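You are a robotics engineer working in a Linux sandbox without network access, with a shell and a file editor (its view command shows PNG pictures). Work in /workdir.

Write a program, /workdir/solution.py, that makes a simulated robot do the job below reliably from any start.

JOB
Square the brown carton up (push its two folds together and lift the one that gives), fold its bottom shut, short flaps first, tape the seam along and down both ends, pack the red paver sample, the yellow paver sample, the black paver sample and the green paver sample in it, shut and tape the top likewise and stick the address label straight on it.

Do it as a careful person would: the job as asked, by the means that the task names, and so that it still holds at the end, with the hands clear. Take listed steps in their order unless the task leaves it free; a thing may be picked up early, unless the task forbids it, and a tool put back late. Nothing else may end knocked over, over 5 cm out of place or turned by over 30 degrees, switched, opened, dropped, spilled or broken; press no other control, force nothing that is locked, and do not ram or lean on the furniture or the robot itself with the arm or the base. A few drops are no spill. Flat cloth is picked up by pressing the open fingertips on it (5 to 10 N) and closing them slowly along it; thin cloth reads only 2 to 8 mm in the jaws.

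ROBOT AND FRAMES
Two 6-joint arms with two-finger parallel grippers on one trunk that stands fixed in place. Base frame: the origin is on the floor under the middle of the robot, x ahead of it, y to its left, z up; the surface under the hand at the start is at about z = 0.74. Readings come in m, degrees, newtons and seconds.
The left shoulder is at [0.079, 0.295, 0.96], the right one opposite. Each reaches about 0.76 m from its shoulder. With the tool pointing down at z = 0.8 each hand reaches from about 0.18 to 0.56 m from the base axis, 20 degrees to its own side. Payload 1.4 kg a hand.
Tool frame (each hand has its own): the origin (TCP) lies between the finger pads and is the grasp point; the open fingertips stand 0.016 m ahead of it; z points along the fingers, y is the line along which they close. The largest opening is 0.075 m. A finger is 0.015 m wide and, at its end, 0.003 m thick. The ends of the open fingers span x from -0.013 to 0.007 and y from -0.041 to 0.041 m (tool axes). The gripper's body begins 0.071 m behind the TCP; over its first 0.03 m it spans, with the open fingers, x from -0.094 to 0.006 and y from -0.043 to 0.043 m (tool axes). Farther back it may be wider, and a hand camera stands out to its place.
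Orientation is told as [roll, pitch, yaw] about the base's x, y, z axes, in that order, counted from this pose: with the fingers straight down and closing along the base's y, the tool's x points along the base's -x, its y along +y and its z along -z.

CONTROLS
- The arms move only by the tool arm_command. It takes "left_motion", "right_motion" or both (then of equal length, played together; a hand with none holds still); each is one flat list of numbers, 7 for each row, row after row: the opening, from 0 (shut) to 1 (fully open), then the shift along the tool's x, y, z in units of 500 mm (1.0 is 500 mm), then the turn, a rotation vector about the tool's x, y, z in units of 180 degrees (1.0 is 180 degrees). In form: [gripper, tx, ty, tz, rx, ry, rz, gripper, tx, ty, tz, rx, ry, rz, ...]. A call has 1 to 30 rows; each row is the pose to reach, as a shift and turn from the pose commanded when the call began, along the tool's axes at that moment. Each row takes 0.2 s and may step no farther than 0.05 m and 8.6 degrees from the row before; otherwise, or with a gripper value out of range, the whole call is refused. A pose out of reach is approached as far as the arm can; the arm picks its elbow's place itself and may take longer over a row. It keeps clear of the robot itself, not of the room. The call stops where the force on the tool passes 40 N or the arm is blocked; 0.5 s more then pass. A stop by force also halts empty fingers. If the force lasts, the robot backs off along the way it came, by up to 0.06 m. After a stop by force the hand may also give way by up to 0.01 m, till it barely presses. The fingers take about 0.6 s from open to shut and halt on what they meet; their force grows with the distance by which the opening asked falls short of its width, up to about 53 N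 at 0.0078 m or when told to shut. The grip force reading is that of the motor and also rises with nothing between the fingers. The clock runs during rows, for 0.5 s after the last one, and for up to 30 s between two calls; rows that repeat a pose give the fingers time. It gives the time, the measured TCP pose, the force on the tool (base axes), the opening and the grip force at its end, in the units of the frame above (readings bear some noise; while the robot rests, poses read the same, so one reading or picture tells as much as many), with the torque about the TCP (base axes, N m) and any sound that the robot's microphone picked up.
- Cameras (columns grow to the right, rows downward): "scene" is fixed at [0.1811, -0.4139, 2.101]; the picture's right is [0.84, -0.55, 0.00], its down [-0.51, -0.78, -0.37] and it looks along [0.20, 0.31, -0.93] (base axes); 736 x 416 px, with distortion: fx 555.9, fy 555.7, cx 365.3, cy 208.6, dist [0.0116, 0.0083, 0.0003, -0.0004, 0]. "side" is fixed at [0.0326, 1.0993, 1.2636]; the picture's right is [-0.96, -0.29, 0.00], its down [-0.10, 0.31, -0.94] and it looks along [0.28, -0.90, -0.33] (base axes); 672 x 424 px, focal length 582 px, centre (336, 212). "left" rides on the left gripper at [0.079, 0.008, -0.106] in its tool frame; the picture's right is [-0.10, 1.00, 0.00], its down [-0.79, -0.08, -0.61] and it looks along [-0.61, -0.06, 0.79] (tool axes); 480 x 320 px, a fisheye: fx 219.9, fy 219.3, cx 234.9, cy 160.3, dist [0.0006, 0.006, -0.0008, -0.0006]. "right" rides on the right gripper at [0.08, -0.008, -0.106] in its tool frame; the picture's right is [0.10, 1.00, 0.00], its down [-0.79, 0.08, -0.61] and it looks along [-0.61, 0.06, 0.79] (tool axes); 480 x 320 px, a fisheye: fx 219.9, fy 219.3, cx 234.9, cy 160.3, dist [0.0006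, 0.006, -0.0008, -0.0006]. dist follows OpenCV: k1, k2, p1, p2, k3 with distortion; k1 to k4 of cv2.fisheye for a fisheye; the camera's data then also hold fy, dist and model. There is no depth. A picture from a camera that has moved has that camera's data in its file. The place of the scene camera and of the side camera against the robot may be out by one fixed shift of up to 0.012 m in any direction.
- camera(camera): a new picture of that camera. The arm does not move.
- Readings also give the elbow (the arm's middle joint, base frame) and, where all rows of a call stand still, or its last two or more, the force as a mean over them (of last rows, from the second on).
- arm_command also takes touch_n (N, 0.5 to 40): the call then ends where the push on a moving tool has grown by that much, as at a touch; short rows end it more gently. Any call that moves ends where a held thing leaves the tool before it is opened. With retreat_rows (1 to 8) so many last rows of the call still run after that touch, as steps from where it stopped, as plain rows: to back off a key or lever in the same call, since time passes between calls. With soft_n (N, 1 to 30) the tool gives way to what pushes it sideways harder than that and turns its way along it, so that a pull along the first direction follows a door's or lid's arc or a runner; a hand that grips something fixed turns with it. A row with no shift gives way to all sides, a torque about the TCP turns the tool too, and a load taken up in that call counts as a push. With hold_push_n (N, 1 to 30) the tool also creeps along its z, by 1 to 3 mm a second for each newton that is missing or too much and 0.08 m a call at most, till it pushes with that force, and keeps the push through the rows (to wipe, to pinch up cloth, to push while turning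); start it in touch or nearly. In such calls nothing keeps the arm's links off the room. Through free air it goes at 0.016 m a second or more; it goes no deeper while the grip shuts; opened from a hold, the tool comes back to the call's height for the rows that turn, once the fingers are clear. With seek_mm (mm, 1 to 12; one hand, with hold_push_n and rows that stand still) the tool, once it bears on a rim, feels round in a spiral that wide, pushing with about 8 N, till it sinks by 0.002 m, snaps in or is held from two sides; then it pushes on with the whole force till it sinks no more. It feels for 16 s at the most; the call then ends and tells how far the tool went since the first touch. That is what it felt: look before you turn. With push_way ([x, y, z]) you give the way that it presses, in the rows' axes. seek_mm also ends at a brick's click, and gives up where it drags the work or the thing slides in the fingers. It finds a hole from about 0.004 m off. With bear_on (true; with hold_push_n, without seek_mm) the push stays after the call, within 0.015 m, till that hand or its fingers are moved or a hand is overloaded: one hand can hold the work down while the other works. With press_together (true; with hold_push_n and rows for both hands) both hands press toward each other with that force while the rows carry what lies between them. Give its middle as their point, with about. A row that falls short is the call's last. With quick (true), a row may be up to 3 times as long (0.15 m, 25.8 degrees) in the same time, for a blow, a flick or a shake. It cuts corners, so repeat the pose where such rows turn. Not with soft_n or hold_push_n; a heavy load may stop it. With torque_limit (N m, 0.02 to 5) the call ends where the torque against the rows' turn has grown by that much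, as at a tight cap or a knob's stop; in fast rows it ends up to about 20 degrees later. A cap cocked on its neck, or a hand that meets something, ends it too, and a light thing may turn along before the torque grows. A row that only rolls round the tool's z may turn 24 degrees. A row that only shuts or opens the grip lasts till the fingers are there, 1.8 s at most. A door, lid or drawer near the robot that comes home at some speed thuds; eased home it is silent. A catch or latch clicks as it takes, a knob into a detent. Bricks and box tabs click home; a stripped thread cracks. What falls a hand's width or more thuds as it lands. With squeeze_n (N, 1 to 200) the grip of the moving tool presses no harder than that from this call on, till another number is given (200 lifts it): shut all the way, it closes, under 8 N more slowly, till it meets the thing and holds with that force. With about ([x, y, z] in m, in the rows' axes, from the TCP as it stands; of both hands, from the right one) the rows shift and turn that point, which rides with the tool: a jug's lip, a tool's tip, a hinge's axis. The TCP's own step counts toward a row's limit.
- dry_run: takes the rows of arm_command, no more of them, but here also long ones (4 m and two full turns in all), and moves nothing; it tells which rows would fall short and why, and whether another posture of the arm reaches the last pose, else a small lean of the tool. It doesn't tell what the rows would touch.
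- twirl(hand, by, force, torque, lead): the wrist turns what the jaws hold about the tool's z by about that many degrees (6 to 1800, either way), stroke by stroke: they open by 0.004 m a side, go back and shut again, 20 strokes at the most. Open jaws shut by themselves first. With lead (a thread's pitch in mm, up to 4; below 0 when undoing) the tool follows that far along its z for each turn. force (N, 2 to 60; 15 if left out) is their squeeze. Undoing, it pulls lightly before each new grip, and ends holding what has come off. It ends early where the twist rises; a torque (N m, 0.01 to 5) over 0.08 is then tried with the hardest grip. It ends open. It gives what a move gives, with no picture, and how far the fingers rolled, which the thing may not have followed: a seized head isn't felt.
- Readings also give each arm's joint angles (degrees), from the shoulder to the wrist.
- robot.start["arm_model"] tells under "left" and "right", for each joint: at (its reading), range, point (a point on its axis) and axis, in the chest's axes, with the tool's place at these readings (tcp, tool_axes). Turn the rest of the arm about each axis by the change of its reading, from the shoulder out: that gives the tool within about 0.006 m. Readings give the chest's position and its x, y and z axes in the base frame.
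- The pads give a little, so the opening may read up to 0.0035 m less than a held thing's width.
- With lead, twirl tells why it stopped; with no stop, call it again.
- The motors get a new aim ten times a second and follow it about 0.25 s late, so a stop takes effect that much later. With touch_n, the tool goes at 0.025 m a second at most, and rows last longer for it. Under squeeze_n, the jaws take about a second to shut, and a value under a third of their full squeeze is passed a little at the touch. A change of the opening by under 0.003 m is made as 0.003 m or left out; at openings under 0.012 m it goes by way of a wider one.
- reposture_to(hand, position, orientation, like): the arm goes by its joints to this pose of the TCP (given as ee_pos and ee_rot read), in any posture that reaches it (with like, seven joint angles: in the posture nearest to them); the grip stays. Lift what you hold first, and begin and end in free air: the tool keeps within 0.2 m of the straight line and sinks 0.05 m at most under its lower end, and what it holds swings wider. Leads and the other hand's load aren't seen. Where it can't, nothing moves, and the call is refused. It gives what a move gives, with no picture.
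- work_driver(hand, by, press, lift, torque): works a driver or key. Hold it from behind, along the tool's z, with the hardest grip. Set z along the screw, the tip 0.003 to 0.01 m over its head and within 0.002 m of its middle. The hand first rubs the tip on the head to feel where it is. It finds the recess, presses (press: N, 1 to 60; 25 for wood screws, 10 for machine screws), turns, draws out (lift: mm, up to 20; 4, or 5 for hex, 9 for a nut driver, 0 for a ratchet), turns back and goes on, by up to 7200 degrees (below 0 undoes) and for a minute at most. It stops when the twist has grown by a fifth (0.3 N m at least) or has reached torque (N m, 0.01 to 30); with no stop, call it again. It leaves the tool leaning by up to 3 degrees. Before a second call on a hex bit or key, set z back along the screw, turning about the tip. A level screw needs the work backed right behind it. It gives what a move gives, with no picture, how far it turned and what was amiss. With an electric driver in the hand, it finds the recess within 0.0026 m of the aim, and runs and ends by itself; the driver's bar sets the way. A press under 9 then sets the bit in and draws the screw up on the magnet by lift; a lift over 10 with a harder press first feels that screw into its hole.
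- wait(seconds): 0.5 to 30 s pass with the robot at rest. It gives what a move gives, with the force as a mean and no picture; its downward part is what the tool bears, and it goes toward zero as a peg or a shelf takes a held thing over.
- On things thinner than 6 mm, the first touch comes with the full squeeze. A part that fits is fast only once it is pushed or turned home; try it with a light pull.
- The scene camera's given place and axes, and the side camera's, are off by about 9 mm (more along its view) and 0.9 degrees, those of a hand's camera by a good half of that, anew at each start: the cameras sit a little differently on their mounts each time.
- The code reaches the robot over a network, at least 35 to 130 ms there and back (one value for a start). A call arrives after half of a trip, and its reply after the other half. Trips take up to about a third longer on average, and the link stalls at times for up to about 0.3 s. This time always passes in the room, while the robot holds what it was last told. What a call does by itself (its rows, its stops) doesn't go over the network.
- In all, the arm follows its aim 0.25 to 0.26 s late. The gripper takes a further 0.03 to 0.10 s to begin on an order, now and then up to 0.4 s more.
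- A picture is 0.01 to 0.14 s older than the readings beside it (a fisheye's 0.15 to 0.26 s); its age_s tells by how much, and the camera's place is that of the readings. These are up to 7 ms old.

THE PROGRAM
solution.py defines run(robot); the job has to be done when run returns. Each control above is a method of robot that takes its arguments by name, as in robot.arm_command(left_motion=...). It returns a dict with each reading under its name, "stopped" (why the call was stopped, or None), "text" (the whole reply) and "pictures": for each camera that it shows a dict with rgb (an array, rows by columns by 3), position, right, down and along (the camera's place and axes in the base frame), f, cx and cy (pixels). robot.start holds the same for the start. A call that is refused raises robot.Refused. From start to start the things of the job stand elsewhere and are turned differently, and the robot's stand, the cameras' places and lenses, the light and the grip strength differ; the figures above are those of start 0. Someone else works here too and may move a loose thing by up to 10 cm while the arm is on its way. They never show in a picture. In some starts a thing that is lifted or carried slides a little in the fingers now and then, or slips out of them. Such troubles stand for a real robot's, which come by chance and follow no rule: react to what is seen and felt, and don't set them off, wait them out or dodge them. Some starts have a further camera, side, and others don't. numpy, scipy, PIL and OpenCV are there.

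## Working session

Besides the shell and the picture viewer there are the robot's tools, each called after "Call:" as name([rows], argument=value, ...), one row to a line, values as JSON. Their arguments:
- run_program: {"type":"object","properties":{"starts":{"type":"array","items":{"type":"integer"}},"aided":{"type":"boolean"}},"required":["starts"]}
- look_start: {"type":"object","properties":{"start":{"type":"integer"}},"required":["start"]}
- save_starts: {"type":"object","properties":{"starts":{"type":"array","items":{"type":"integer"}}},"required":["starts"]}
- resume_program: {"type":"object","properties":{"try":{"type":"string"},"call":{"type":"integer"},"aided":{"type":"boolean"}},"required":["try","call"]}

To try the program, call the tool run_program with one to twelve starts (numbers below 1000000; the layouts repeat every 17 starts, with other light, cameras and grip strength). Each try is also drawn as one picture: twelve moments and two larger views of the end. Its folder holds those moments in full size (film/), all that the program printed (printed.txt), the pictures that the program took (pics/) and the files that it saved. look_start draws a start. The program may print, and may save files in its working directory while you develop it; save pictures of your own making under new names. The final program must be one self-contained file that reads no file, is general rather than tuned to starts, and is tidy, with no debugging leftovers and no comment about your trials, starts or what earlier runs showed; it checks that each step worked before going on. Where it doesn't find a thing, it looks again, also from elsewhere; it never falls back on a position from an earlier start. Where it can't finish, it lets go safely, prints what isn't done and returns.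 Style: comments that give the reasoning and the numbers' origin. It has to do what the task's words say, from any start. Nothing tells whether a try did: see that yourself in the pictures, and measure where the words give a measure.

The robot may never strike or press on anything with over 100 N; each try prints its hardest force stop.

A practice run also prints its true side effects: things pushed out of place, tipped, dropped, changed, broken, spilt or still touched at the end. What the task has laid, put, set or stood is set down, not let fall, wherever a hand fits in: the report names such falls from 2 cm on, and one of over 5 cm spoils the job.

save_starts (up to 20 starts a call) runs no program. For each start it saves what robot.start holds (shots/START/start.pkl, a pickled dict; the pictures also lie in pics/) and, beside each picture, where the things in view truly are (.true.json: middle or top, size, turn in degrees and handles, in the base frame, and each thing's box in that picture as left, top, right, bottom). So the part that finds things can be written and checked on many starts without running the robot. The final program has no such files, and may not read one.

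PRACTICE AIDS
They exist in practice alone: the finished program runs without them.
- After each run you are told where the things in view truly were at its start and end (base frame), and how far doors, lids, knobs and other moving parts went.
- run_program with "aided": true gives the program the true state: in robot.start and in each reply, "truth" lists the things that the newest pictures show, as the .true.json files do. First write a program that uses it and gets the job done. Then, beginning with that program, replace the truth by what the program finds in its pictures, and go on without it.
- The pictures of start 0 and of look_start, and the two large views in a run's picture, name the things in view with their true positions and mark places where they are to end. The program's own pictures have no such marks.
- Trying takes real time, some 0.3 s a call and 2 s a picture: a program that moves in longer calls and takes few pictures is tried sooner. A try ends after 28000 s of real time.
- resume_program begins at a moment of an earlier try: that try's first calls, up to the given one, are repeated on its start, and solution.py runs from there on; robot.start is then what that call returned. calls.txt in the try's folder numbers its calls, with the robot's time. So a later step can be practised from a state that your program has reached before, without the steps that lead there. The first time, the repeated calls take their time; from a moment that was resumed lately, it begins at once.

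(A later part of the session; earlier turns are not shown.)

Call:
run_program(starts=[17,18,19,20,21,22,23,24,25,27,28,29], aided=true)

```text
start 17: the program ran to its end; ended at 60 s after 33 calls; force stops 0; side effects: none; picture: runs/061_start17/film.png
truly, at the start (base frame, m): brown carton middle [0.521, -0.101, 0.742], turned -109.0 degrees; paver sample middle [0.324, 0.241, 0.757], turned -135.0 degrees; brown carton inside top [0.481, -0.087, 0.818], turned -109.0 degrees; paver sample middle [0.338, -0.013, 0.757], turned 6.0 degrees; paver sample middle [0.487, 0.12, 0.757], turned -85.0 degrees; paver sample middle [0.443, 0.233, 0.757], turned 75.0 degrees; address label middle [0.58, 0.12, 0.815], turned -90.0 degrees; brown carton front bottom flap middle [0.439, -0.073, 0.742], turned to 0.0 degrees (shut 90.0, open 0.0); brown carton back bottom flap middle [0.392, -0.215, 0.751], turned to 0.0 degrees (shut 90.0, open 0.0); brown carton left bottom flap middle [0.454, -0.041, 0.748], turned to 0.0 degrees (shut 90.0, open 0.0); brown carton right bottom flap middle [0.384, -0.25, 0.744], turned to -0.0 degrees (shut 90.0, open 0.0); brown carton back wall middle [0.473, -0.243, 0.751], turned to 178.0 degrees (shut 90.0, open 0.0); brown carton left wall middle [0.532, -0.068, 0.748], turned to 2.0 degrees (shut 90.0, open 0.0); brown carton front top flap middle [0.603, -0.128, 0.742], turned to 0.0 degrees (shut 90.0, open 0.0); brown carton left top flap middle [0.611, -0.094, 0.748], turned to 0.0 degrees (shut 90.0, open 0.0); brown carton back top flap middle [0.555, -0.27, 0.751], turned to 0.0 degrees (shut 90.0, open 0.0)
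truly, at the end (base frame, m): brown carton middle [0.521, -0.101, 0.742], turned -109.0 degrees; paver sample middle [0.324, 0.241, 0.757], turned -135.0 degrees; brown carton inside top [0.481, -0.087, 0.818], turned -109.0 degrees; paver sample middle [0.338, -0.013, 0.757], turned 6.0 degrees; paver sample middle [0.487, 0.12, 0.757], turned -85.0 degrees; paver sample middle [0.443, 0.233, 0.757], turned 75.0 degrees; address label middle [0.58, 0.12, 0.815], turned -90.0 degrees; red tape gun middle [0.484, -0.526, 0.769], turned 10.0 degrees
truly, parts that move: brown carton front bottom flap turns from 90 (shut) to 0 (open) degrees: 0 at the start, 0 to 0 on the way, 0 at the end; brown carton back bottom flap turns from 90 (shut) to 0 (open) degrees: 0 at the start, 0 to 0 on the way, 0 at the end; brown carton left bottom flap turns from 90 (shut) to 0 (open) degrees: 0 at the start, 0 to 0 on the way, 0 at the end; brown carton right bottom flap turns from 90 (shut) to 0 (open) degrees: -0 at the start, -0 to -0 on the way, -0 at the end; brown carton back wall turns from 90 (shut) to 0 (open) degrees: 178 at the start, 178 to 178 on the way, 178 at the end; brown carton left wall turns from 90 (shut) to 0 (open) degrees: 2 at the start, 2 to 2 on the way, 2 at the end; brown carton front top flap turns from 90 (shut) to 0 (open) degrees: 0 at the start, 0 to 0 on the way, 0 at the end; brown carton left top flap turns from 90 (shut) to 0 (open) degrees: 0 at the start, 0 to 0 on the way, 0 at the end

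start 18: the program ran to its end; ended at 61 s after 33 calls; force stops 0; side effects: none; picture: runs/061_start18/film.png
truly, at the start (base frame, m): brown carton middle [0.46, -0.175, 0.742], turned -90.0 degrees; paver sample middle [0.415, 0.079, 0.757], turned 72.0 degrees; brown carton inside top [0.418, -0.175, 0.818], turned -90.0 degrees; paver sample middle [0.339, 0.185, 0.757], turned -156.0 degrees; paver sample middle [0.434, 0.185, 0.757], turned 142.0 degrees; paver sample middle [0.539, 0.182, 0.757], turned -102.0 degrees; address label middle [0.58, 0.07, 0.815], turned -90.0 degrees; brown carton left bottom flap middle [0.378, -0.14, 0.748], turned to 0.0 degrees (shut 90.0, open 0.0); brown carton front bottom flap middle [0.374, -0.175, 0.742], turned to 0.0 degrees (shut 90.0, open 0.0); brown carton left wall middle [0.46, -0.14, 0.748], turned to 2.0 degrees (shut 90.0, open 0.0); brown carton back bottom flap middle [0.374, -0.325, 0.751], turned to 0.0 degrees (shut 90.0, open 0.0); brown carton right bottom flap middle [0.378, -0.36, 0.744], turned to -0.0 degrees (shut 90.0, open 0.0); brown carton left top flap middle [0.542, -0.14, 0.748], turned to 0.0 degrees (shut 90.0, open 0.0); brown carton back wall middle [0.46, -0.325, 0.751], turned to 178.0 degrees (shut 90.0, open 0.0); brown carton front top flap middle [0.546, -0.175, 0.742], turned to 0.0 degrees (shut 90.0, open 0.0); brown carton right wall middle [0.46, -0.36, 0.744], turned to 2.0 degrees (shut 90.0, open 0.0)
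truly, at the end (base frame, m): brown carton middle [0.46, -0.175, 0.742], turned -90.0 degrees; paver sample middle [0.415, 0.079, 0.757], turned 72.0 degrees; brown carton inside top [0.418, -0.175, 0.818], turned -90.0 degrees; paver sample middle [0.339, 0.185, 0.757], turned -156.0 degrees; paver sample middle [0.434, 0.185, 0.757], turned 142.0 degrees; paver sample middle [0.539, 0.182, 0.757], turned -102.0 degrees; address label middle [0.58, 0.07, 0.815], turned -90.0 degrees; brown carton right bottom flap middle [0.378, -0.36, 0.744], turned to -0.0 degrees (shut 90.0, open 0.0); red tape gun middle [0.484, -0.576, 0.769], turned 10.0 degrees; brown carton back bottom flap middle [0.374, -0.325, 0.751], turned to 0.0 degrees (shut 90.0, open 0.0)
truly, parts that move: brown carton left bottom flap turns from 90 (shut) to 0 (open) degrees: 0 at the start, 0 to 0 on the way, 0 at the end; brown carton front bottom flap turns from 90 (shut) to 0 (open) degrees: 0 at the start, 0 to 0 on the way, 0 at the end; brown carton left wall turns from 90 (shut) to 0 (open) degrees: 2 at the start, 2 to 2 on the way, 2 at the end; brown carton back bottom flap turns from 90 (shut) to 0 (open) degrees: 0 at the start, 0 to 0 on the way, 0 at the end; brown carton right bottom flap turns from 90 (shut) to 0 (open) degrees: -0 at the start, -0 to -0 on the way, -0 at the end; brown carton left top flap turns from 90 (shut) to 0 (open) degrees: 0 at the start, 0 to 0 on the way, 0 at the end; brown carton back wall turns from 90 (shut) to 0 (open) degrees: 178 at the start, 178 to 178 on the way, 178 at the end; brown carton front top flap turns from 90 (shut) to 0 (open) degrees: 0 at the start, 0 to 0 on the way, 0 at the end

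start 19: the program ran to its end; ended at 63 s after 33 calls; force stops 0; side effects: none; picture: runs/061_start19/film.png
truly, at the start (base frame, m): brown carton middle [0.395, -0.164, 0.742], turned -66.0 degrees; paver sample middle [0.368, 0.21, 0.757], turned 87.0 degrees; brown carton inside top [0.357, -0.181, 0.818], turned -66.0 degrees; paver sample middle [0.356, 0.071, 0.757], turned -89.0 degrees; paver sample middle [0.614, -0.033, 0.757], turned 124.0 degrees; paver sample middle [0.486, 0.204, 0.757], turned 22.0 degrees; address label middle [0.583, 0.218, 0.815], turned -95.0 degrees; brown carton left bottom flap middle [0.306, -0.165, 0.748], turned to 0.0 degrees (shut 90.0, open 0.0); brown carton left wall middle [0.381, -0.132, 0.748], turned to 2.0 degrees (shut 90.0, open 0.0); brown carton front bottom flap middle [0.317, -0.199, 0.742], turned to 0.0 degrees (shut 90.0, open 0.0); brown carton left top flap middle [0.456, -0.098, 0.748], turned to 0.0 degrees (shut 90.0, open 0.0); brown carton front top flap middle [0.474, -0.128, 0.742], turned to 0.0 degrees (shut 90.0, open 0.0); brown carton back bottom flap middle [0.378, -0.336, 0.751], turned to 0.0 degrees (shut 90.0, open 0.0); brown carton back wall middle [0.457, -0.3, 0.751], turned to 178.0 degrees (shut 90.0, open 0.0); brown carton back top flap middle [0.535, -0.265, 0.751], turned to 0.0 degrees (shut 90.0, open 0.0); brown carton right bottom flap middle [0.396, -0.366, 0.744], turned to -0.0 degrees (shut 90.0, open 0.0)
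truly, at the end (base frame, m): brown carton middle [0.395, -0.164, 0.742], turned -66.0 degrees; paver sample middle [0.368, 0.21, 0.757], turned 87.0 degrees; brown carton inside top [0.357, -0.181, 0.818], turned -66.0 degrees; paver sample middle [0.356, 0.071, 0.757], turned -89.0 degrees; paver sample middle [0.614, -0.033, 0.757], turned 124.0 degrees; paver sample middle [0.486, 0.204, 0.757], turned 22.0 degrees; address label middle [0.583, 0.218, 0.815], turned -95.0 degrees; brown carton right bottom flap middle [0.396, -0.366, 0.744], turned to -0.0 degrees (shut 90.0, open 0.0); brown carton back bottom flap middle [0.378, -0.336, 0.751], turned to 0.0 degrees (shut 90.0, open 0.0)
truly, parts that move: brown carton left bottom flap turns from 90 (shut) to 0 (open) degrees: 0 at the start, 0 to 0 on the way, 0 at the end; brown carton left wall turns from 90 (shut) to 0 (open) degrees: 2 at the start, 2 to 2 on the way, 2 at the end; brown carton front bottom flap turns from 90 (shut) to 0 (open) degrees: 0 at the start, 0 to 0 on the way, 0 at the end; brown carton left top flap turns from 90 (shut) to 0 (open) degrees: 0 at the start, 0 to 0 on the way, 0 at the end; brown carton front top flap turns from 90 (shut) to 0 (open) degrees: 0 at the start, 0 to 0 on the way, 0 at the end; brown carton back bottom flap turns from 90 (shut) to 0 (open) degrees: 0 at the start, 0 to 0 on the way, 0 at the end; brown carton back wall turns from 90 (shut) to 0 (open) degrees: 178 at the start, 178 to 178 on the way, 178 at the end; brown carton back top flap turns from 90 (shut) to 0 (open) degrees: 0 at the start, 0 to 0 on the way, 0 at the end

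start 20: the program ran to its end; ended at 59 s after 33 calls; force stops 0; side effects: none; picture: runs/061_start20/film.png
truly, at the start (base frame, m): brown carton middle [0.377, -0.113, 0.742], turned -6.0 degrees; paver sample middle [0.397, 0.194, 0.757], turned -162.0 degrees; brown carton inside top [0.373, -0.155, 0.818], turned -6.0 degrees; paver sample middle [0.285, 0.099, 0.757], turned -66.0 degrees; paver sample middle [0.301, 0.272, 0.757], turned 157.0 degrees; paver sample middle [0.383, 0.074, 0.757], turned 174.0 degrees; address label middle [0.532, 0.138, 0.815], turned -114.0 degrees; brown carton left wall middle [0.342, -0.109, 0.748], turned to 2.0 degrees (shut 90.0, open 0.0); brown carton left top flap middle [0.351, -0.027, 0.748], turned to 0.0 degrees (shut 90.0, open 0.0); brown carton left bottom flap middle [0.334, -0.191, 0.748], turned to 0.0 degrees (shut 90.0, open 0.0); brown carton front top flap middle [0.386, -0.027, 0.742], turned to 0.0 degrees (shut 90.0, open 0.0); brown carton front bottom flap middle [0.369, -0.199, 0.742], turned to 0.0 degrees (shut 90.0, open 0.0); brown carton back wall middle [0.527, -0.128, 0.751], turned to 178.0 degrees (shut 90.0, open 0.0); label feeder middle [0.556, 0.127, 0.777], turned -114.0 degrees; brown carton back top flap middle [0.535, -0.042, 0.751], turned to 0.0 degrees (shut 90.0, open 0.0); brown carton back bottom flap middle [0.518, -0.214, 0.751], turned to 0.0 degrees (shut 90.0, open 0.0)
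truly, at the end (base frame, m): paver sample middle [0.397, 0.194, 0.757], turned -162.0 degrees; brown carton inside top [0.373, -0.155, 0.818], turned -6.0 degrees; paver sample middle [0.285, 0.099, 0.757], turned -66.0 degrees; paver sample middle [0.301, 0.272, 0.757], turned 157.0 degrees; paver sample middle [0.383, 0.074, 0.757], turned 174.0 degrees; address label middle [0.532, 0.138, 0.815], turned -114.0 degrees; red tape gun middle [0.434, -0.499, 0.769], turned 14.0 degrees
truly, parts that move: brown carton left wall turns from 90 (shut) to 0 (open) degrees: 2 at the start, 2 to 2 on the way, 2 at the end; brown carton left top flap turns from 90 (shut) to 0 (open) degrees: 0 at the start, 0 to 0 on the way, 0 at the end; brown carton left bottom flap turns from 90 (shut) to 0 (open) degrees: 0 at the start, 0 to 0 on the way, 0 at the end; brown carton front top flap turns from 90 (shut) to 0 (open) degrees: 0 at the start, 0 to 0 on the way, 0 at the end; brown carton front bottom flap turns from 90 (shut) to 0 (open) degrees: 0 at the start, 0 to 0 on the way, 0 at the end; brown carton back wall turns from 90 (shut) to 0 (open) degrees: 178 at the start, 178 to 178 on the way, 178 at the end; brown carton back top flap turns from 90 (shut) to 0 (open) degrees: 0 at the start, 0 to 0 on the way, 0 at the end; brown carton back bottom flap turns from 90 (shut) to 0 (open) degrees: 0 at the start, 0 to 0 on the way, 0 at the end

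start 21: the program ran to its end; ended at 61 s after 33 calls; force stops 0; side effects: none; picture: runs/061_start21/film.png
truly, at the start (base frame, m): brown carton middle [0.415, -0.075, 0.742], turned -67.0 degrees; paver sample middle [0.292, 0.127, 0.757], turned 121.0 degrees; brown carton inside top [0.377, -0.092, 0.818], turned -67.0 degrees; paver sample middle [0.317, 0.256, 0.757], turned -134.0 degrees; paver sample middle [0.411, 0.125, 0.757], turned -91.0 degrees; paver sample middle [0.435, 0.195, 0.757], turned -84.0 degrees; address label middle [0.579, 0.165, 0.815], turned -64.0 degrees; brown carton left bottom flap middle [0.326, -0.076, 0.748], turned to 0.0 degrees (shut 90.0, open 0.0); brown carton front bottom flap middle [0.336, -0.109, 0.742], turned to 0.0 degrees (shut 90.0, open 0.0); brown carton left wall middle [0.401, -0.043, 0.748], turned to 2.0 degrees (shut 90.0, open 0.0); brown carton back bottom flap middle [0.396, -0.247, 0.751], turned to 0.0 degrees (shut 90.0, open 0.0); brown carton left top flap middle [0.477, -0.01, 0.748], turned to 0.0 degrees (shut 90.0, open 0.0); brown carton front top flap middle [0.494, -0.041, 0.742], turned to 0.0 degrees (shut 90.0, open 0.0); brown carton back wall middle [0.475, -0.213, 0.751], turned to 178.0 degrees (shut 90.0, open 0.0); label feeder middle [0.602, 0.177, 0.777], turned -64.0 degrees; brown carton right bottom flap middle [0.413, -0.278, 0.744], turned to -0.0 degrees (shut 90.0, open 0.0)
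truly, at the end (base frame, m): brown carton middle [0.415, -0.075, 0.742], turned -67.0 degrees; paver sample middle [0.292, 0.127, 0.757], turned 121.0 degrees; brown carton inside top [0.377, -0.092, 0.818], turned -67.0 degrees; paver sample middle [0.317, 0.256, 0.757], turned -134.0 degrees; paver sample middle [0.411, 0.125, 0.757], turned -91.0 degrees; paver sample middle [0.435, 0.195, 0.757], turned -84.0 degrees; address label middle [0.579, 0.165, 0.815], turned -64.0 degrees
truly, parts that move: brown carton left bottom flap turns from 90 (shut) to 0 (open) degrees: 0 at the start, 0 to 0 on the way, 0 at the end; brown carton front bottom flap turns from 90 (shut) to 0 (open) degrees: 0 at the start, 0 to 0 on the way, 0 at the end; brown carton left wall turns from 90 (shut) to 0 (open) degrees: 2 at the start, 2 to 2 on the way, 2 at the end; brown carton back bottom flap turns from 90 (shut) to 0 (open) degrees: 0 at the start, 0 to 0 on the way, 0 at the end; brown carton left top flap turns from 90 (shut) to 0 (open) degrees: 0 at the start, 0 to 0 on the way, 0 at the end; brown carton front top flap turns from 90 (shut) to 0 (open) degrees: 0 at the start, 0 to 0 on the way, 0 at the end; brown carton back wall turns from 90 (shut) to 0 (open) degrees: 178 at the start, 178 to 178 on the way, 178 at the end; brown carton right bottom flap turns from 90 (shut) to 0 (open) degrees: -0 at the start, -0 to -0 on the way, -0 at the end

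start 22: the program ran to its end; ended at 64 s after 33 calls; force stops 0; side effects: none; picture: runs/061_start22/film.png
truly, at the start (base frame, m): brown carton middle [0.495, -0.102, 0.742], turned -78.0 degrees; paver sample middle [0.373, 0.096, 0.757], turned -90.0 degrees; brown carton inside top [0.454, -0.111, 0.818], turned -78.0 degrees; paver sample middle [0.248, 0.319, 0.757], turned 38.0 degrees; paver sample middle [0.344, 0.204, 0.757], turned 92.0 degrees; paver sample middle [0.242, 0.015, 0.757], turned -154.0 degrees; address label middle [0.475, 0.232, 0.815], turned -101.0 degrees; label feeder middle [0.501, 0.227, 0.777], turned -101.0 degrees; brown carton left bottom flap middle [0.407, -0.085, 0.748], turned to 0.0 degrees (shut 90.0, open 0.0); brown carton front bottom flap middle [0.411, -0.12, 0.742], turned to 0.1 degrees (shut 90.0, open 0.0); brown carton left wall middle [0.488, -0.068, 0.748], turned to 2.0 degrees (shut 90.0, open 0.0); brown carton back bottom flap middle [0.443, -0.267, 0.751], turned to 0.0 degrees (shut 90.0, open 0.0); brown carton left top flap middle [0.568, -0.05, 0.748], turned to 0.0 degrees (shut 90.0, open 0.0); brown carton right bottom flap middle [0.454, -0.3, 0.744], turned to -0.0 degrees (shut 90.0, open 0.0); brown carton front top flap middle [0.58, -0.084, 0.742], turned to 0.0 degrees (shut 90.0, open 0.0); brown carton back wall middle [0.527, -0.248, 0.751], turned to 178.0 degrees (shut 90.0, open 0.0)
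truly, at the end (base frame, m): brown carton middle [0.495, -0.102, 0.742], turned -78.0 degrees; paver sample middle [0.373, 0.096, 0.757], turned -90.0 degrees; brown carton inside top [0.454, -0.111, 0.818], turned -78.0 degrees; paver sample middle [0.248, 0.319, 0.757], turned 38.0 degrees; paver sample middle [0.344, 0.204, 0.757], turned 92.0 degrees; paver sample middle [0.242, 0.015, 0.757], turned -154.0 degrees; address label middle [0.475, 0.232, 0.815], turned -101.0 degrees; red tape gun middle [0.423, -0.439, 0.769], turned -5.0 degrees
truly, parts that move: brown carton left bottom flap turns from 90 (shut) to 0 (open) degrees: 0 at the start, 0 to 0 on the way, 0 at the end; brown carton front bottom flap turns from 90 (shut) to 0 (open) degrees: 0.1 at the start, 0.1 to 0.1 on the way, 0.1 at the end; brown carton left wall turns from 90 (shut) to 0 (open) degrees: 2 at the start, 2 to 2 on the way, 2 at the end; brown carton back bottom flap turns from 90 (shut) to 0 (open) degrees: 0 at the start, 0 to 0 on the way, 0 at the end; brown carton left top flap turns from 90 (shut) to 0 (open) degrees: 0 at the start, 0 to 0 on the way, 0 at the end; brown carton right bottom flap turns from 90 (shut) to 0 (open) degrees: -0 at the start, -0 to -0 on the way, -0 at the end; brown carton front top flap turns from 90 (shut) to 0 (open) degrees: 0 at the start, 0 to 0 on the way, 0 at the end; brown carton back wall turns from 90 (shut) to 0 (open) degrees: 178 at the start, 178 to 178 on the way, 178 at the end

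start 23: the program ran to its end; ended at 62 s after 33 calls; force stops 0; side effects: none; picture: runs/061_start23/film.png
truly, at the start (base frame, m): paver sample middle [0.539, 0.232, 0.757], turned 59.0 degrees; brown carton inside top [0.464, -0.144, 0.818], turned -110.0 degrees; paver sample middle [0.411, 0.155, 0.757], turned -96.0 degrees; paver sample middle [0.396, 0.244, 0.757], turned 97.0 degrees; paver sample middle [0.548, 0.123, 0.757], turned 46.0 degrees; address label middle [0.693, 0.14, 0.815], turned -77.0 degrees; brown carton left bottom flap middle [0.439, -0.097, 0.748], turned to 0.0 degrees (shut 90.0, open 0.0); brown carton front bottom flap middle [0.423, -0.129, 0.742], turned to 0.0 degrees (shut 90.0, open 0.0); brown carton back bottom flap middle [0.371, -0.27, 0.751], turned to 0.0 degrees (shut 90.0, open 0.0); brown carton right bottom flap middle [0.362, -0.304, 0.744], turned to -0.0 degrees (shut 90.0, open 0.0); brown carton left wall middle [0.516, -0.126, 0.748], turned to 2.0 degrees (shut 90.0, open 0.0); brown carton back wall middle [0.452, -0.3, 0.751], turned to 178.0 degrees (shut 90.0, open 0.0); brown carton right wall middle [0.44, -0.333, 0.744], turned to 2.0 degrees (shut 90.0, open 0.0); brown carton left top flap middle [0.593, -0.155, 0.748], turned to 0.0 degrees (shut 90.0, open 0.0); brown carton front top flap middle [0.585, -0.189, 0.742], turned to 0.0 degrees (shut 90.0, open 0.0); label feeder middle [0.718, 0.146, 0.777], turned -77.0 degrees
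truly, at the end (base frame, m): brown carton middle [0.504, -0.159, 0.742], turned -110.0 degrees; paver sample middle [0.539, 0.232, 0.757], turned 59.0 degrees; brown carton inside top [0.464, -0.144, 0.818], turned -110.0 degrees; paver sample middle [0.411, 0.155, 0.757], turned -96.0 degrees; paver sample middle [0.396, 0.244, 0.757], turned 97.0 degrees; paver sample middle [0.548, 0.123, 0.757], turned 46.0 degrees; address label middle [0.693, 0.14, 0.815], turned -77.0 degrees
truly, parts that move: brown carton left bottom flap turns from 90 (shut) to 0 (open) degrees: 0 at the start, 0 to 0 on the way, 0 at the end; brown carton front bottom flap turns from 90 (shut) to 0 (open) degrees: 0 at the start, 0 to 0 on the way, 0 at the end; brown carton back bottom flap turns from 90 (shut) to 0 (open) degrees: 0 at the start, 0 to 0 on the way, 0 at the end; brown carton right bottom flap turns from 90 (shut) to 0 (open) degrees: -0 at the start, -0 to -0 on the way, -0 at the end; brown carton left wall turns from 90 (shut) to 0 (open) degrees: 2 at the start, 2 to 2 on the way, 2 at the end; brown carton back wall turns from 90 (shut) to 0 (open) degrees: 178 at the start, 178 to 178 on the way, 178 at the end; brown carton right wall turns from 90 (shut) to 0 (open) degrees: 2 at the start, 2 to 2 on the way, 2 at the end; brown carton left top flap turns from 90 (shut) to 0 (open) degrees: 0 at the start, 0 to 0 on the way, 0 at the end

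start 24: the program ran to its end; ended at 62 s after 33 calls; force stops 0; side effects: none; picture: runs/061_start24/film.png
truly, at the start (base frame, m): brown carton middle [0.341, -0.108, 0.742], turned -78.0 degrees; paver sample middle [0.312, 0.133, 0.757], turned -97.0 degrees; brown carton inside top [0.299, -0.116, 0.818], turned -78.0 degrees; paver sample middle [0.291, 0.273, 0.757], turned -113.0 degrees; paver sample middle [0.411, 0.092, 0.757], turned -107.0 degrees; paver sample middle [0.382, 0.259, 0.757], turned 12.0 degrees; address label middle [0.549, 0.183, 0.815], turned -55.0 degrees; brown carton left bottom flap middle [0.253, -0.09, 0.748], turned to 0.0 degrees (shut 90.0, open 0.0); brown carton left wall middle [0.333, -0.073, 0.748], turned to 2.0 degrees (shut 90.0, open 0.0); brown carton front bottom flap middle [0.256, -0.125, 0.742], turned to 0.0 degrees (shut 90.0, open 0.0); brown carton left top flap middle [0.414, -0.056, 0.748], turned to 0.0 degrees (shut 90.0, open 0.0); label feeder middle [0.57, 0.198, 0.777], turned -55.0 degrees; brown carton front top flap middle [0.425, -0.09, 0.742], turned to 0.0 degrees (shut 90.0, open 0.0); brown carton back bottom flap middle [0.287, -0.272, 0.751], turned to 0.0 degrees (shut 90.0, open 0.0); brown carton back wall middle [0.371, -0.254, 0.751], turned to 178.0 degrees (shut 90.0, open 0.0); brown carton right bottom flap middle [0.298, -0.306, 0.744], turned to -0.0 degrees (shut 90.0, open 0.0)
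truly, at the end (base frame, m): brown carton middle [0.341, -0.108, 0.742], turned -78.0 degrees; paver sample middle [0.312, 0.133, 0.757], turned -97.0 degrees; brown carton inside top [0.299, -0.116, 0.818], turned -78.0 degrees; paver sample middle [0.291, 0.273, 0.757], turned -113.0 degrees; paver sample middle [0.411, 0.092, 0.757], turned -107.0 degrees; paver sample middle [0.382, 0.259, 0.757], turned 12.0 degrees; address label middle [0.549, 0.183, 0.815], turned -55.0 degrees
truly, parts that move: brown carton left bottom flap turns from 90 (shut) to 0 (open) degrees: 0 at the start, 0 to 0 on the way, 0 at the end; brown carton left wall turns from 90 (shut) to 0 (open) degrees: 2 at the start, 2 to 2 on the way, 2 at the end; brown carton front bottom flap turns from 90 (shut) to 0 (open) degrees: 0 at the start, 0 to 0 on the way, 0 at the end; brown carton left top flap turns from 90 (shut) to 0 (open) degrees: 0 at the start, 0 to 0 on the way, 0 at the end; brown carton front top flap turns from 90 (shut) to 0 (open) degrees: 0 at the start, 0 to 0 on the way, 0 at the end; brown carton back bottom flap turns from 90 (shut) to 0 (open) degrees: 0 at the start, 0 to 0 on the way, 0 at the end; brown carton back wall turns from 90 (shut) to 0 (open) degrees: 178 at the start, 178 to 178 on the way, 178 at the end; brown carton right bottom flap turns from 90 (shut) to 0 (open) degrees: -0 at the start, -0 to -0 on the way, -0 at the end

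start 25: the program ran to its end; ended at 62 s after 33 calls; force stops 0; side effects: none; picture: runs/061_start25/film.png
truly, at the start (base frame, m): paver sample middle [0.499, 0.28, 0.757], turned 89.0 degrees; brown carton inside top [0.468, -0.075, 0.818], turned -90.0 degrees; paver sample middle [0.38, 0.112, 0.757], turned -178.0 degrees; paver sample middle [0.499, 0.099, 0.757], turned 18.0 degrees; paver sample middle [0.613, 0.28, 0.757], turned -70.0 degrees; address label middle [0.63, 0.17, 0.815], turned -90.0 degrees; brown carton left bottom flap middle [0.428, -0.04, 0.748], turned to 0.0 degrees (shut 90.0, open 0.0); brown carton front bottom flap middle [0.424, -0.075, 0.742], turned to 0.0 degrees (shut 90.0, open 0.0); brown carton back bottom flap middle [0.424, -0.225, 0.751], turned to 0.0 degrees (shut 90.0, open 0.0); brown carton right bottom flap middle [0.428, -0.26, 0.744], turned to -0.0 degrees (shut 90.0, open 0.0); brown carton left wall middle [0.51, -0.04, 0.748], turned to 2.0 degrees (shut 90.0, open 0.0); brown carton back wall middle [0.51, -0.225, 0.751], turned to 178.0 degrees (shut 90.0, open 0.0); brown carton right wall middle [0.51, -0.26, 0.744], turned to 2.0 degrees (shut 90.0, open 0.0); brown carton left top flap middle [0.592, -0.04, 0.748], turned to 0.0 degrees (shut 90.0, open 0.0); brown carton front top flap middle [0.596, -0.075, 0.742], turned to 0.0 degrees (shut 90.0, open 0.0); brown carton back top flap middle [0.596, -0.225, 0.751], turned to 0.0 degrees (shut 90.0, open 0.0)
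truly, at the end (base frame, m): brown carton middle [0.51, -0.075, 0.742], turned -90.0 degrees; paver sample middle [0.499, 0.28, 0.757], turned 89.0 degrees; brown carton inside top [0.468, -0.075, 0.818], turned -90.0 degrees; paver sample middle [0.38, 0.112, 0.757], turned -178.0 degrees; paver sample middle [0.499, 0.099, 0.757], turned 18.0 degrees; paver sample middle [0.613, 0.28, 0.757], turned -70.0 degrees; address label middle [0.63, 0.17, 0.815], turned -90.0 degrees
truly, parts that move: brown carton left bottom flap turns from 90 (shut) to 0 (open) degrees: 0 at the start, 0 to 0 on the way, 0 at the end; brown carton front bottom flap turns from 90 (shut) to 0 (open) degrees: 0 at the start, 0 to 0 on the way, 0 at the end; brown carton back bottom flap turns from 90 (shut) to 0 (open) degrees: 0 at the start, 0 to 0 on the way, 0 at the end; brown carton right bottom flap turns from 90 (shut) to 0 (open) degrees: -0 at the start, -0 to -0 on the way, -0 at the end; brown carton left wall turns from 90 (shut) to 0 (open) degrees: 2 at the start, 2 to 2 on the way, 2 at the end; brown carton back wall turns from 90 (shut) to 0 (open) degrees: 178 at the start, 178 to 178 on the way, 178 at the end; brown carton right wall turns from 90 (shut) to 0 (open) degrees: 2 at the start, 2 to 2 on the way, 2 at the end; brown carton left top flap turns from 90 (shut) to 0 (open) degrees: 0 at the start, 0 to 0 on the way, 0 at the end

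start 27: the program ran to its end; ended at 63 s after 33 calls; force stops 0; side effects: none; picture: runs/061_start27/film.png
truly, at the start (base frame, m): brown carton middle [0.345, -0.13, 0.742], turned -76.0 degrees; paver sample middle [0.298, 0.094, 0.757], turned -58.0 degrees; brown carton inside top [0.304, -0.14, 0.818], turned -76.0 degrees; paver sample middle [0.438, 0.194, 0.757], turned -41.0 degrees; paver sample middle [0.427, 0.085, 0.757], turned 20.0 degrees; paver sample middle [0.404, 0.294, 0.757], turned 11.0 degrees; address label middle [0.533, 0.087, 0.815], turned -87.0 degrees; brown carton left bottom flap middle [0.256, -0.115, 0.748], turned to 0.0 degrees (shut 90.0, open 0.0); brown carton left wall middle [0.337, -0.096, 0.748], turned to 2.0 degrees (shut 90.0, open 0.0); brown carton front bottom flap middle [0.261, -0.15, 0.742], turned to 0.0 degrees (shut 90.0, open 0.0); brown carton left top flap middle [0.417, -0.076, 0.748], turned to 0.0 degrees (shut 90.0, open 0.0); label feeder middle [0.559, 0.088, 0.777], turned -87.0 degrees; brown carton front top flap middle [0.429, -0.109, 0.742], turned to 0.0 degrees (shut 90.0, open 0.0); brown carton back bottom flap middle [0.296, -0.296, 0.751], turned to 0.0 degrees (shut 90.0, open 0.0); brown carton back wall middle [0.38, -0.275, 0.751], turned to 178.0 degrees (shut 90.0, open 0.0); brown carton right bottom flap middle [0.308, -0.329, 0.744], turned to -0.0 degrees (shut 90.0, open 0.0)
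truly, at the end (base frame, m): brown carton middle [0.345, -0.13, 0.742], turned -76.0 degrees; paver sample middle [0.298, 0.094, 0.757], turned -58.0 degrees; brown carton inside top [0.304, -0.14, 0.818], turned -76.0 degrees; paver sample middle [0.438, 0.194, 0.757], turned -41.0 degrees; paver sample middle [0.427, 0.085, 0.757], turned 20.0 degrees; paver sample middle [0.404, 0.294, 0.757], turned 11.0 degrees; address label middle [0.533, 0.087, 0.815], turned -87.0 degrees; red tape gun middle [0.441, -0.497, 0.769], turned -13.0 degrees; brown carton right bottom flap middle [0.308, -0.329, 0.744], turned to -0.0 degrees (shut 90.0, open 0.0); brown carton back bottom flap middle [0.296, -0.296, 0.751], turned to 0.0 degrees (shut 90.0, open 0.0)
truly, parts that move: brown carton left bottom flap turns from 90 (shut) to 0 (open) degrees: 0 at the start, 0 to 0 on the way, 0 at the end; brown carton left wall turns from 90 (shut) to 0 (open) degrees: 2 at the start, 2 to 2 on the way, 2 at the end; brown carton front bottom flap turns from 90 (shut) to 0 (open) degrees: 0 at the start, 0 to 0 on the way, 0 at the end; brown carton left top flap turns from 90 (shut) to 0 (open) degrees: 0 at the start, 0 to 0 on the way, 0 at the end; brown carton front top flap turns from 90 (shut) to 0 (open) degrees: 0 at the start, 0 to 0 on the way, 0 at the end; brown carton back bottom flap turns from 90 (shut) to 0 (open) degrees: 0 at the start, 0 to 0 on the way, 0 at the end; brown carton back wall turns from 90 (shut) to 0 (open) degrees: 178 at the start, 178 to 178 on the way, 178 at the end; brown carton right bottom flap turns from 90 (shut) to 0 (open) degrees: -0 at the start, -0 to -0 on the way, -0 at the end

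start 28: the program ran to its end; ended at 62 s after 33 calls; force stops 0; side effects: none; picture: runs/061_start28/film.png
truly, at the start (base frame, m): brown carton middle [0.489, -0.1, 0.742], turned -66.0 degrees; paver sample middle [0.386, 0.129, 0.757], turned 28.0 degrees; brown carton inside top [0.45, -0.117, 0.818], turned -66.0 degrees; paver sample middle [0.511, 0.338, 0.757], turned 62.0 degrees; paver sample middle [0.461, 0.241, 0.757], turned 148.0 degrees; paver sample middle [0.346, 0.229, 0.757], turned -84.0 degrees; address label middle [0.598, 0.167, 0.815], turned -88.0 degrees; brown carton left bottom flap middle [0.399, -0.101, 0.748], turned to 0.0 degrees (shut 90.0, open 0.0); brown carton front bottom flap middle [0.41, -0.135, 0.742], turned to 0.0 degrees (shut 90.0, open 0.0); brown carton left wall middle [0.475, -0.068, 0.748], turned to 2.0 degrees (shut 90.0, open 0.0); brown carton left top flap middle [0.55, -0.034, 0.748], turned to 0.0 degrees (shut 90.0, open 0.0); brown carton back bottom flap middle [0.47, -0.272, 0.751], turned to 0.0 degrees (shut 90.0, open 0.0); brown carton front top flap middle [0.568, -0.065, 0.742], turned to 0.0 degrees (shut 90.0, open 0.0); brown carton right bottom flap middle [0.488, -0.302, 0.744], turned to -0.0 degrees (shut 90.0, open 0.0); brown carton back wall middle [0.549, -0.237, 0.751], turned to 178.0 degrees (shut 90.0, open 0.0); brown carton right wall middle [0.564, -0.269, 0.744], turned to 2.0 degrees (shut 90.0, open 0.0)
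truly, at the end (base frame, m): brown carton middle [0.489, -0.1, 0.742], turned -66.0 degrees; paver sample middle [0.386, 0.129, 0.757], turned 28.0 degrees; brown carton inside top [0.45, -0.117, 0.818], turned -66.0 degrees; paver sample middle [0.511, 0.338, 0.757], turned 62.0 degrees; paver sample middle [0.461, 0.241, 0.757], turned 148.0 degrees; paver sample middle [0.346, 0.229, 0.757], turned -84.0 degrees; address label middle [0.598, 0.167, 0.815], turned -88.0 degrees; red tape gun middle [0.472, -0.523, 0.769], turned 24.0 degrees
truly, parts that move: brown carton left bottom flap turns from 90 (shut) to 0 (open) degrees: 0 at the start, 0 to 0 on the way, 0 at the end; brown carton front bottom flap turns from 90 (shut) to 0 (open) degrees: 0 at the start, 0 to 0 on the way, 0 at the end; brown carton left wall turns from 90 (shut) to 0 (open) degrees: 2 at the start, 2 to 2 on the way, 2 at the end; brown carton left top flap turns from 90 (shut) to 0 (open) degrees: 0 at the start, 0 to 0 on the way, 0 at the end; brown carton back bottom flap turns from 90 (shut) to 0 (open) degrees: 0 at the start, 0 to 0 on the way, 0 at the end; brown carton front top flap turns from 90 (shut) to 0 (open) degrees: 0 at the start, 0 to 0 on the way, 0 at the end; brown carton right bottom flap turns from 90 (shut) to 0 (open) degrees: -0 at the start, -0 to -0 on the way, -0 at the end; brown carton back wall turns from 90 (shut) to 0 (open) degrees: 178 at the start, 178 to 178 on the way, 178 at the end

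start 29: the program ran to its end; ended at 60 s after 33 calls; force stops 0; side effects: none; picture: runs/061_start29/film.png
truly, at the start (base frame, m): paver sample middle [0.38, 0.082, 0.757], turned 131.0 degrees; brown carton inside top [0.468, -0.075, 0.818], turned -90.0 degrees; paver sample middle [0.362, 0.248, 0.757], turned 7.0 degrees; paver sample middle [0.477, 0.109, 0.757], turned 24.0 degrees; paver sample middle [0.483, 0.239, 0.757], turned 40.0 degrees; address label middle [0.63, 0.17, 0.815], turned -90.0 degrees; brown carton front bottom flap middle [0.424, -0.075, 0.742], turned to 0.0 degrees (shut 90.0, open 0.0); brown carton left bottom flap middle [0.428, -0.04, 0.748], turned to 0.0 degrees (shut 90.0, open 0.0); brown carton back bottom flap middle [0.424, -0.225, 0.751], turned to 0.0 degrees (shut 90.0, open 0.0); brown carton right bottom flap middle [0.428, -0.26, 0.744], turned to -0.0 degrees (shut 90.0, open 0.0); brown carton left wall middle [0.51, -0.04, 0.748], turned to 2.0 degrees (shut 90.0, open 0.0); brown carton back wall middle [0.51, -0.225, 0.751], turned to 178.0 degrees (shut 90.0, open 0.0); brown carton right wall middle [0.51, -0.26, 0.744], turned to 2.0 degrees (shut 90.0, open 0.0); brown carton left top flap middle [0.592, -0.04, 0.748], turned to 0.0 degrees (shut 90.0, open 0.0); brown carton front top flap middle [0.596, -0.075, 0.742], turned to 0.0 degrees (shut 90.0, open 0.0); label feeder middle [0.656, 0.17, 0.777], turned -90.0 degrees
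truly, at the end (base frame, m): brown carton middle [0.51, -0.075, 0.742], turned -90.0 degrees; paver sample middle [0.38, 0.082, 0.757], turned 131.0 degrees; brown carton inside top [0.468, -0.075, 0.818], turned -90.0 degrees; paver sample middle [0.362, 0.248, 0.757], turned 7.0 degrees; paver sample middle [0.477, 0.109, 0.757], turned 24.0 degrees; paver sample middle [0.483, 0.239, 0.757], turned 40.0 degrees; address label middle [0.63, 0.17, 0.815], turned -90.0 degrees
truly, parts that move: brown carton front bottom flap turns from 90 (shut) to 0 (open) degrees: 0 at the start, 0 to 0 on the way, 0 at the end; brown carton left bottom flap turns from 90 (shut) to 0 (open) degrees: 0 at the start, 0 to 0 on the way, 0 at the end; brown carton back bottom flap turns from 90 (shut) to 0 (open) degrees: 0 at the start, 0 to 0 on the way, 0 at the end; brown carton right bottom flap turns from 90 (shut) to 0 (open) degrees: -0 at the start, -0 to -0 on the way, -0 at the end; brown carton left wall turns from 90 (shut) to 0 (open) degrees: 2 at the start, 2 to 2 on the way, 2 at the end; brown carton back wall turns from 90 (shut) to 0 (open) degrees: 178 at the start, 178 to 178 on the way, 178 at the end; brown carton right wall turns from 90 (shut) to 0 (open) degrees: 2 at the start, 2 to 2 on the way, 2 at the end; brown carton left top flap turns from 90 (shut) to 0 (open) degrees: 0 at the start, 0 to 0 on the way, 0 at the end
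```

```bash
cd /workdir; for d in runs/061_*; do echo $d $(grep -v ODD $d/log.txt | head -12| cut -c1-260); done
```

```text
runs/061_start17 [32|46] cal [9, 9] [1.2 2.6 1.6 0.9 2.8 2.2 2.3 0.8 1.2 1.4 0.8 1.6 1.2 1.1 0.9 0.9 0.8 1.8] cpu 15.0 [array([ 0.2, 0.1, 0.2, 0.5, 1. , -0.5]), array([ 0.1, -0. , 0.2, 0.7, 1.9, -1.4])] [33|46] checkpoint cal call 33 real 147 [33|46] end real 147
runs/061_start18 [32|45] cal [9, 9] [0.7 0.8 1.2 1.3 1.4 1.1 1. 1. 1.7 0.9 1. 0.9 0.8 1.1 1. 0.9 1.3 1.3] cpu 16.3 [array([ 0.2, 0.1, -0.2, 0.3, 1.2, 1.6]), array([ 0.4, 0. , 0.3, 0.6, -0.6, 0.6])] [33|45] checkpoint cal call 33 real 156 [33|45] end real 156
runs/061_start19 [32|46] cal [9, 9] [0.9 1.1 1.8 0.8 0.7 1.2 1.5 0.8 1.2 0.9 1.3 1.1 0.9 1.6 0.7 1.1 1.1 1.4] cpu 17.5 [array([ 0.1, 0. , -0.6, 1.6, -1.8, 0.9]), array([ 0.5, -0.1, -0. , 0.9, 3.9, -2. ])] [33|46] checkpoint cal call 33 real 148 [33|46] end real 148
runs/061_start20 [32|45] cal [8, 9] [0.7 1.3 1. 0.9 1.3 1.3 1.7 1. 0.7 0.9 0.8 0.8 1.1 0.9 0.8 1. 1.1] cpu 14.1 [array([ 0.1, 0.1, -0.3, -0.8, -0.5, -1.1]), array([ 0. , -0.1, 0.2, 0.8, 0.8, 0.2])] [33|45] checkpoint cal call 33 real 144 [33|45] end real 144
runs/061_start21 [32|46] cal [9, 9] [0.6 0.8 0.8 0.8 1.1 0.6 2. 1.3 0.9 0.8 1. 0.8 0.9 1.1 0.7 0.9 1. 1.8] cpu 15.9 [array([ 0.3, -0.1, -0.3, -0.5, 2.5, -1.4]), array([ 0.4, -0.2, -0. , -1.6, -0.4, 0.1])] [33|46] checkpoint cal call 33 real 159 [33|46] end real 159
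runs/061_start22 [32|47] cal [9, 9] [0.8 1.1 1.4 0.9 0.7 0.9 1. 0.8 1. 0.9 0.8 0.8 1.1 0.9 0.8 0.7 0.6 1.1] cpu 17.3 [array([ 0.3, 0.2, -0.5, 1.1, 1. , -0.5]), array([ 0.4, -0.2, 0.9, -0.4, 0.7, 0.4])] [33|47] checkpoint cal call 33 real 177 [33|47] end real 177
runs/061_start23 [32|46] cal [8, 9] [1.3 1.2 1.6 1.2 0.9 1.4 1.4 0.9 1. 1. 1.2 0.9 0.8 1.2 1.1 0.9 2.5] cpu 16.6 [array([ 0.1, 0.5, 0.3, 2.8, -0.4, -0.9]), array([ 0.5, -0.1, 0.3, -0.4, 2.4, -0. ])] [33|46] checkpoint cal call 33 real 166 [33|46] end real 166
runs/061_start24 [32|47] cal [9, 9] [1.3 0.8 1.7 0.8 0.9 0.8 1.4 1. 1.5 1.2 0.8 0.8 0.8 0.9 1. 1.4 1.1 1.5] cpu 15.4 [array([ 0.3, -0.2, 0.1, -1.1, 0.6, 3.9]), array([ 0.1, -0.2, 0.2, -5. , -0.6, 2. ])] [33|47] checkpoint cal call 33 real 161 [33|47] end real 161
runs/061_start25 [32|47] cal [9, 9] [0.8 1.2 1.2 1. 0.8 1.1 1.1 1. 1.1 1.2 1.3 0.9 1.3 1. 1. 1.2 1.2 0.8] cpu 16.0 [array([-0.4, 0.1, -1. , 7. , -0.6, -1.7]), array([ 0.1, 0.1, 0.5, 2.7, -0.7, 0.3])] [33|47] checkpoint cal call 33 real 166 [33|47] end real 166
runs/061_start27 [32|47] cal [9, 9] [0.8 0.9 0.9 1. 0.8 0.9 1.8 1.6 0.9 0.8 1.1 1. 1. 1.3 0.9 0.9 0.8 1.5] cpu 16.5 [array([ 0.4, -0. , -0.5, -2.7, 2. , -1.9]), array([ 0.3, -0. , -0.1, -3.1, 0.5, 3.6])] [33|47] checkpoint cal call 33 real 156 [33|47] end real 156
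runs/061_start28 [32|47] cal [9, 9] [0.9 1. 0.9 1.1 1. 0.9 1.2 1.3 1.4 0.7 1.1 1.1 1.1 1.1 1. 1. 0.7 1.1] cpu 16.0 [array([ 0.4, -0.1, -0.4, 1.8, 0.9, 5.3]), array([ 0.4, -0.2, 0.1, -0.7, 0.8, 3.1])] [33|47] checkpoint cal call 33 real 170 [33|47] end real 170
runs/061_start29 [32|46] cal [9, 9] [0.9 1.2 1.1 1.6 0.7 0.9 1.4 1. 1.3 2.2 1.5 1.8 1.9 1.7 1.8 2.4 1.7 2.7] cpu 15.2 [array([ 0.3, -0.2, -0.1, -2.1, 2.3, -0. ]), array([ 0.1, 0.3, 0.5, 5. , -0.9, 0.9])] [33|46] checkpoint cal call 33 real 168 [33|46] end real 168
```

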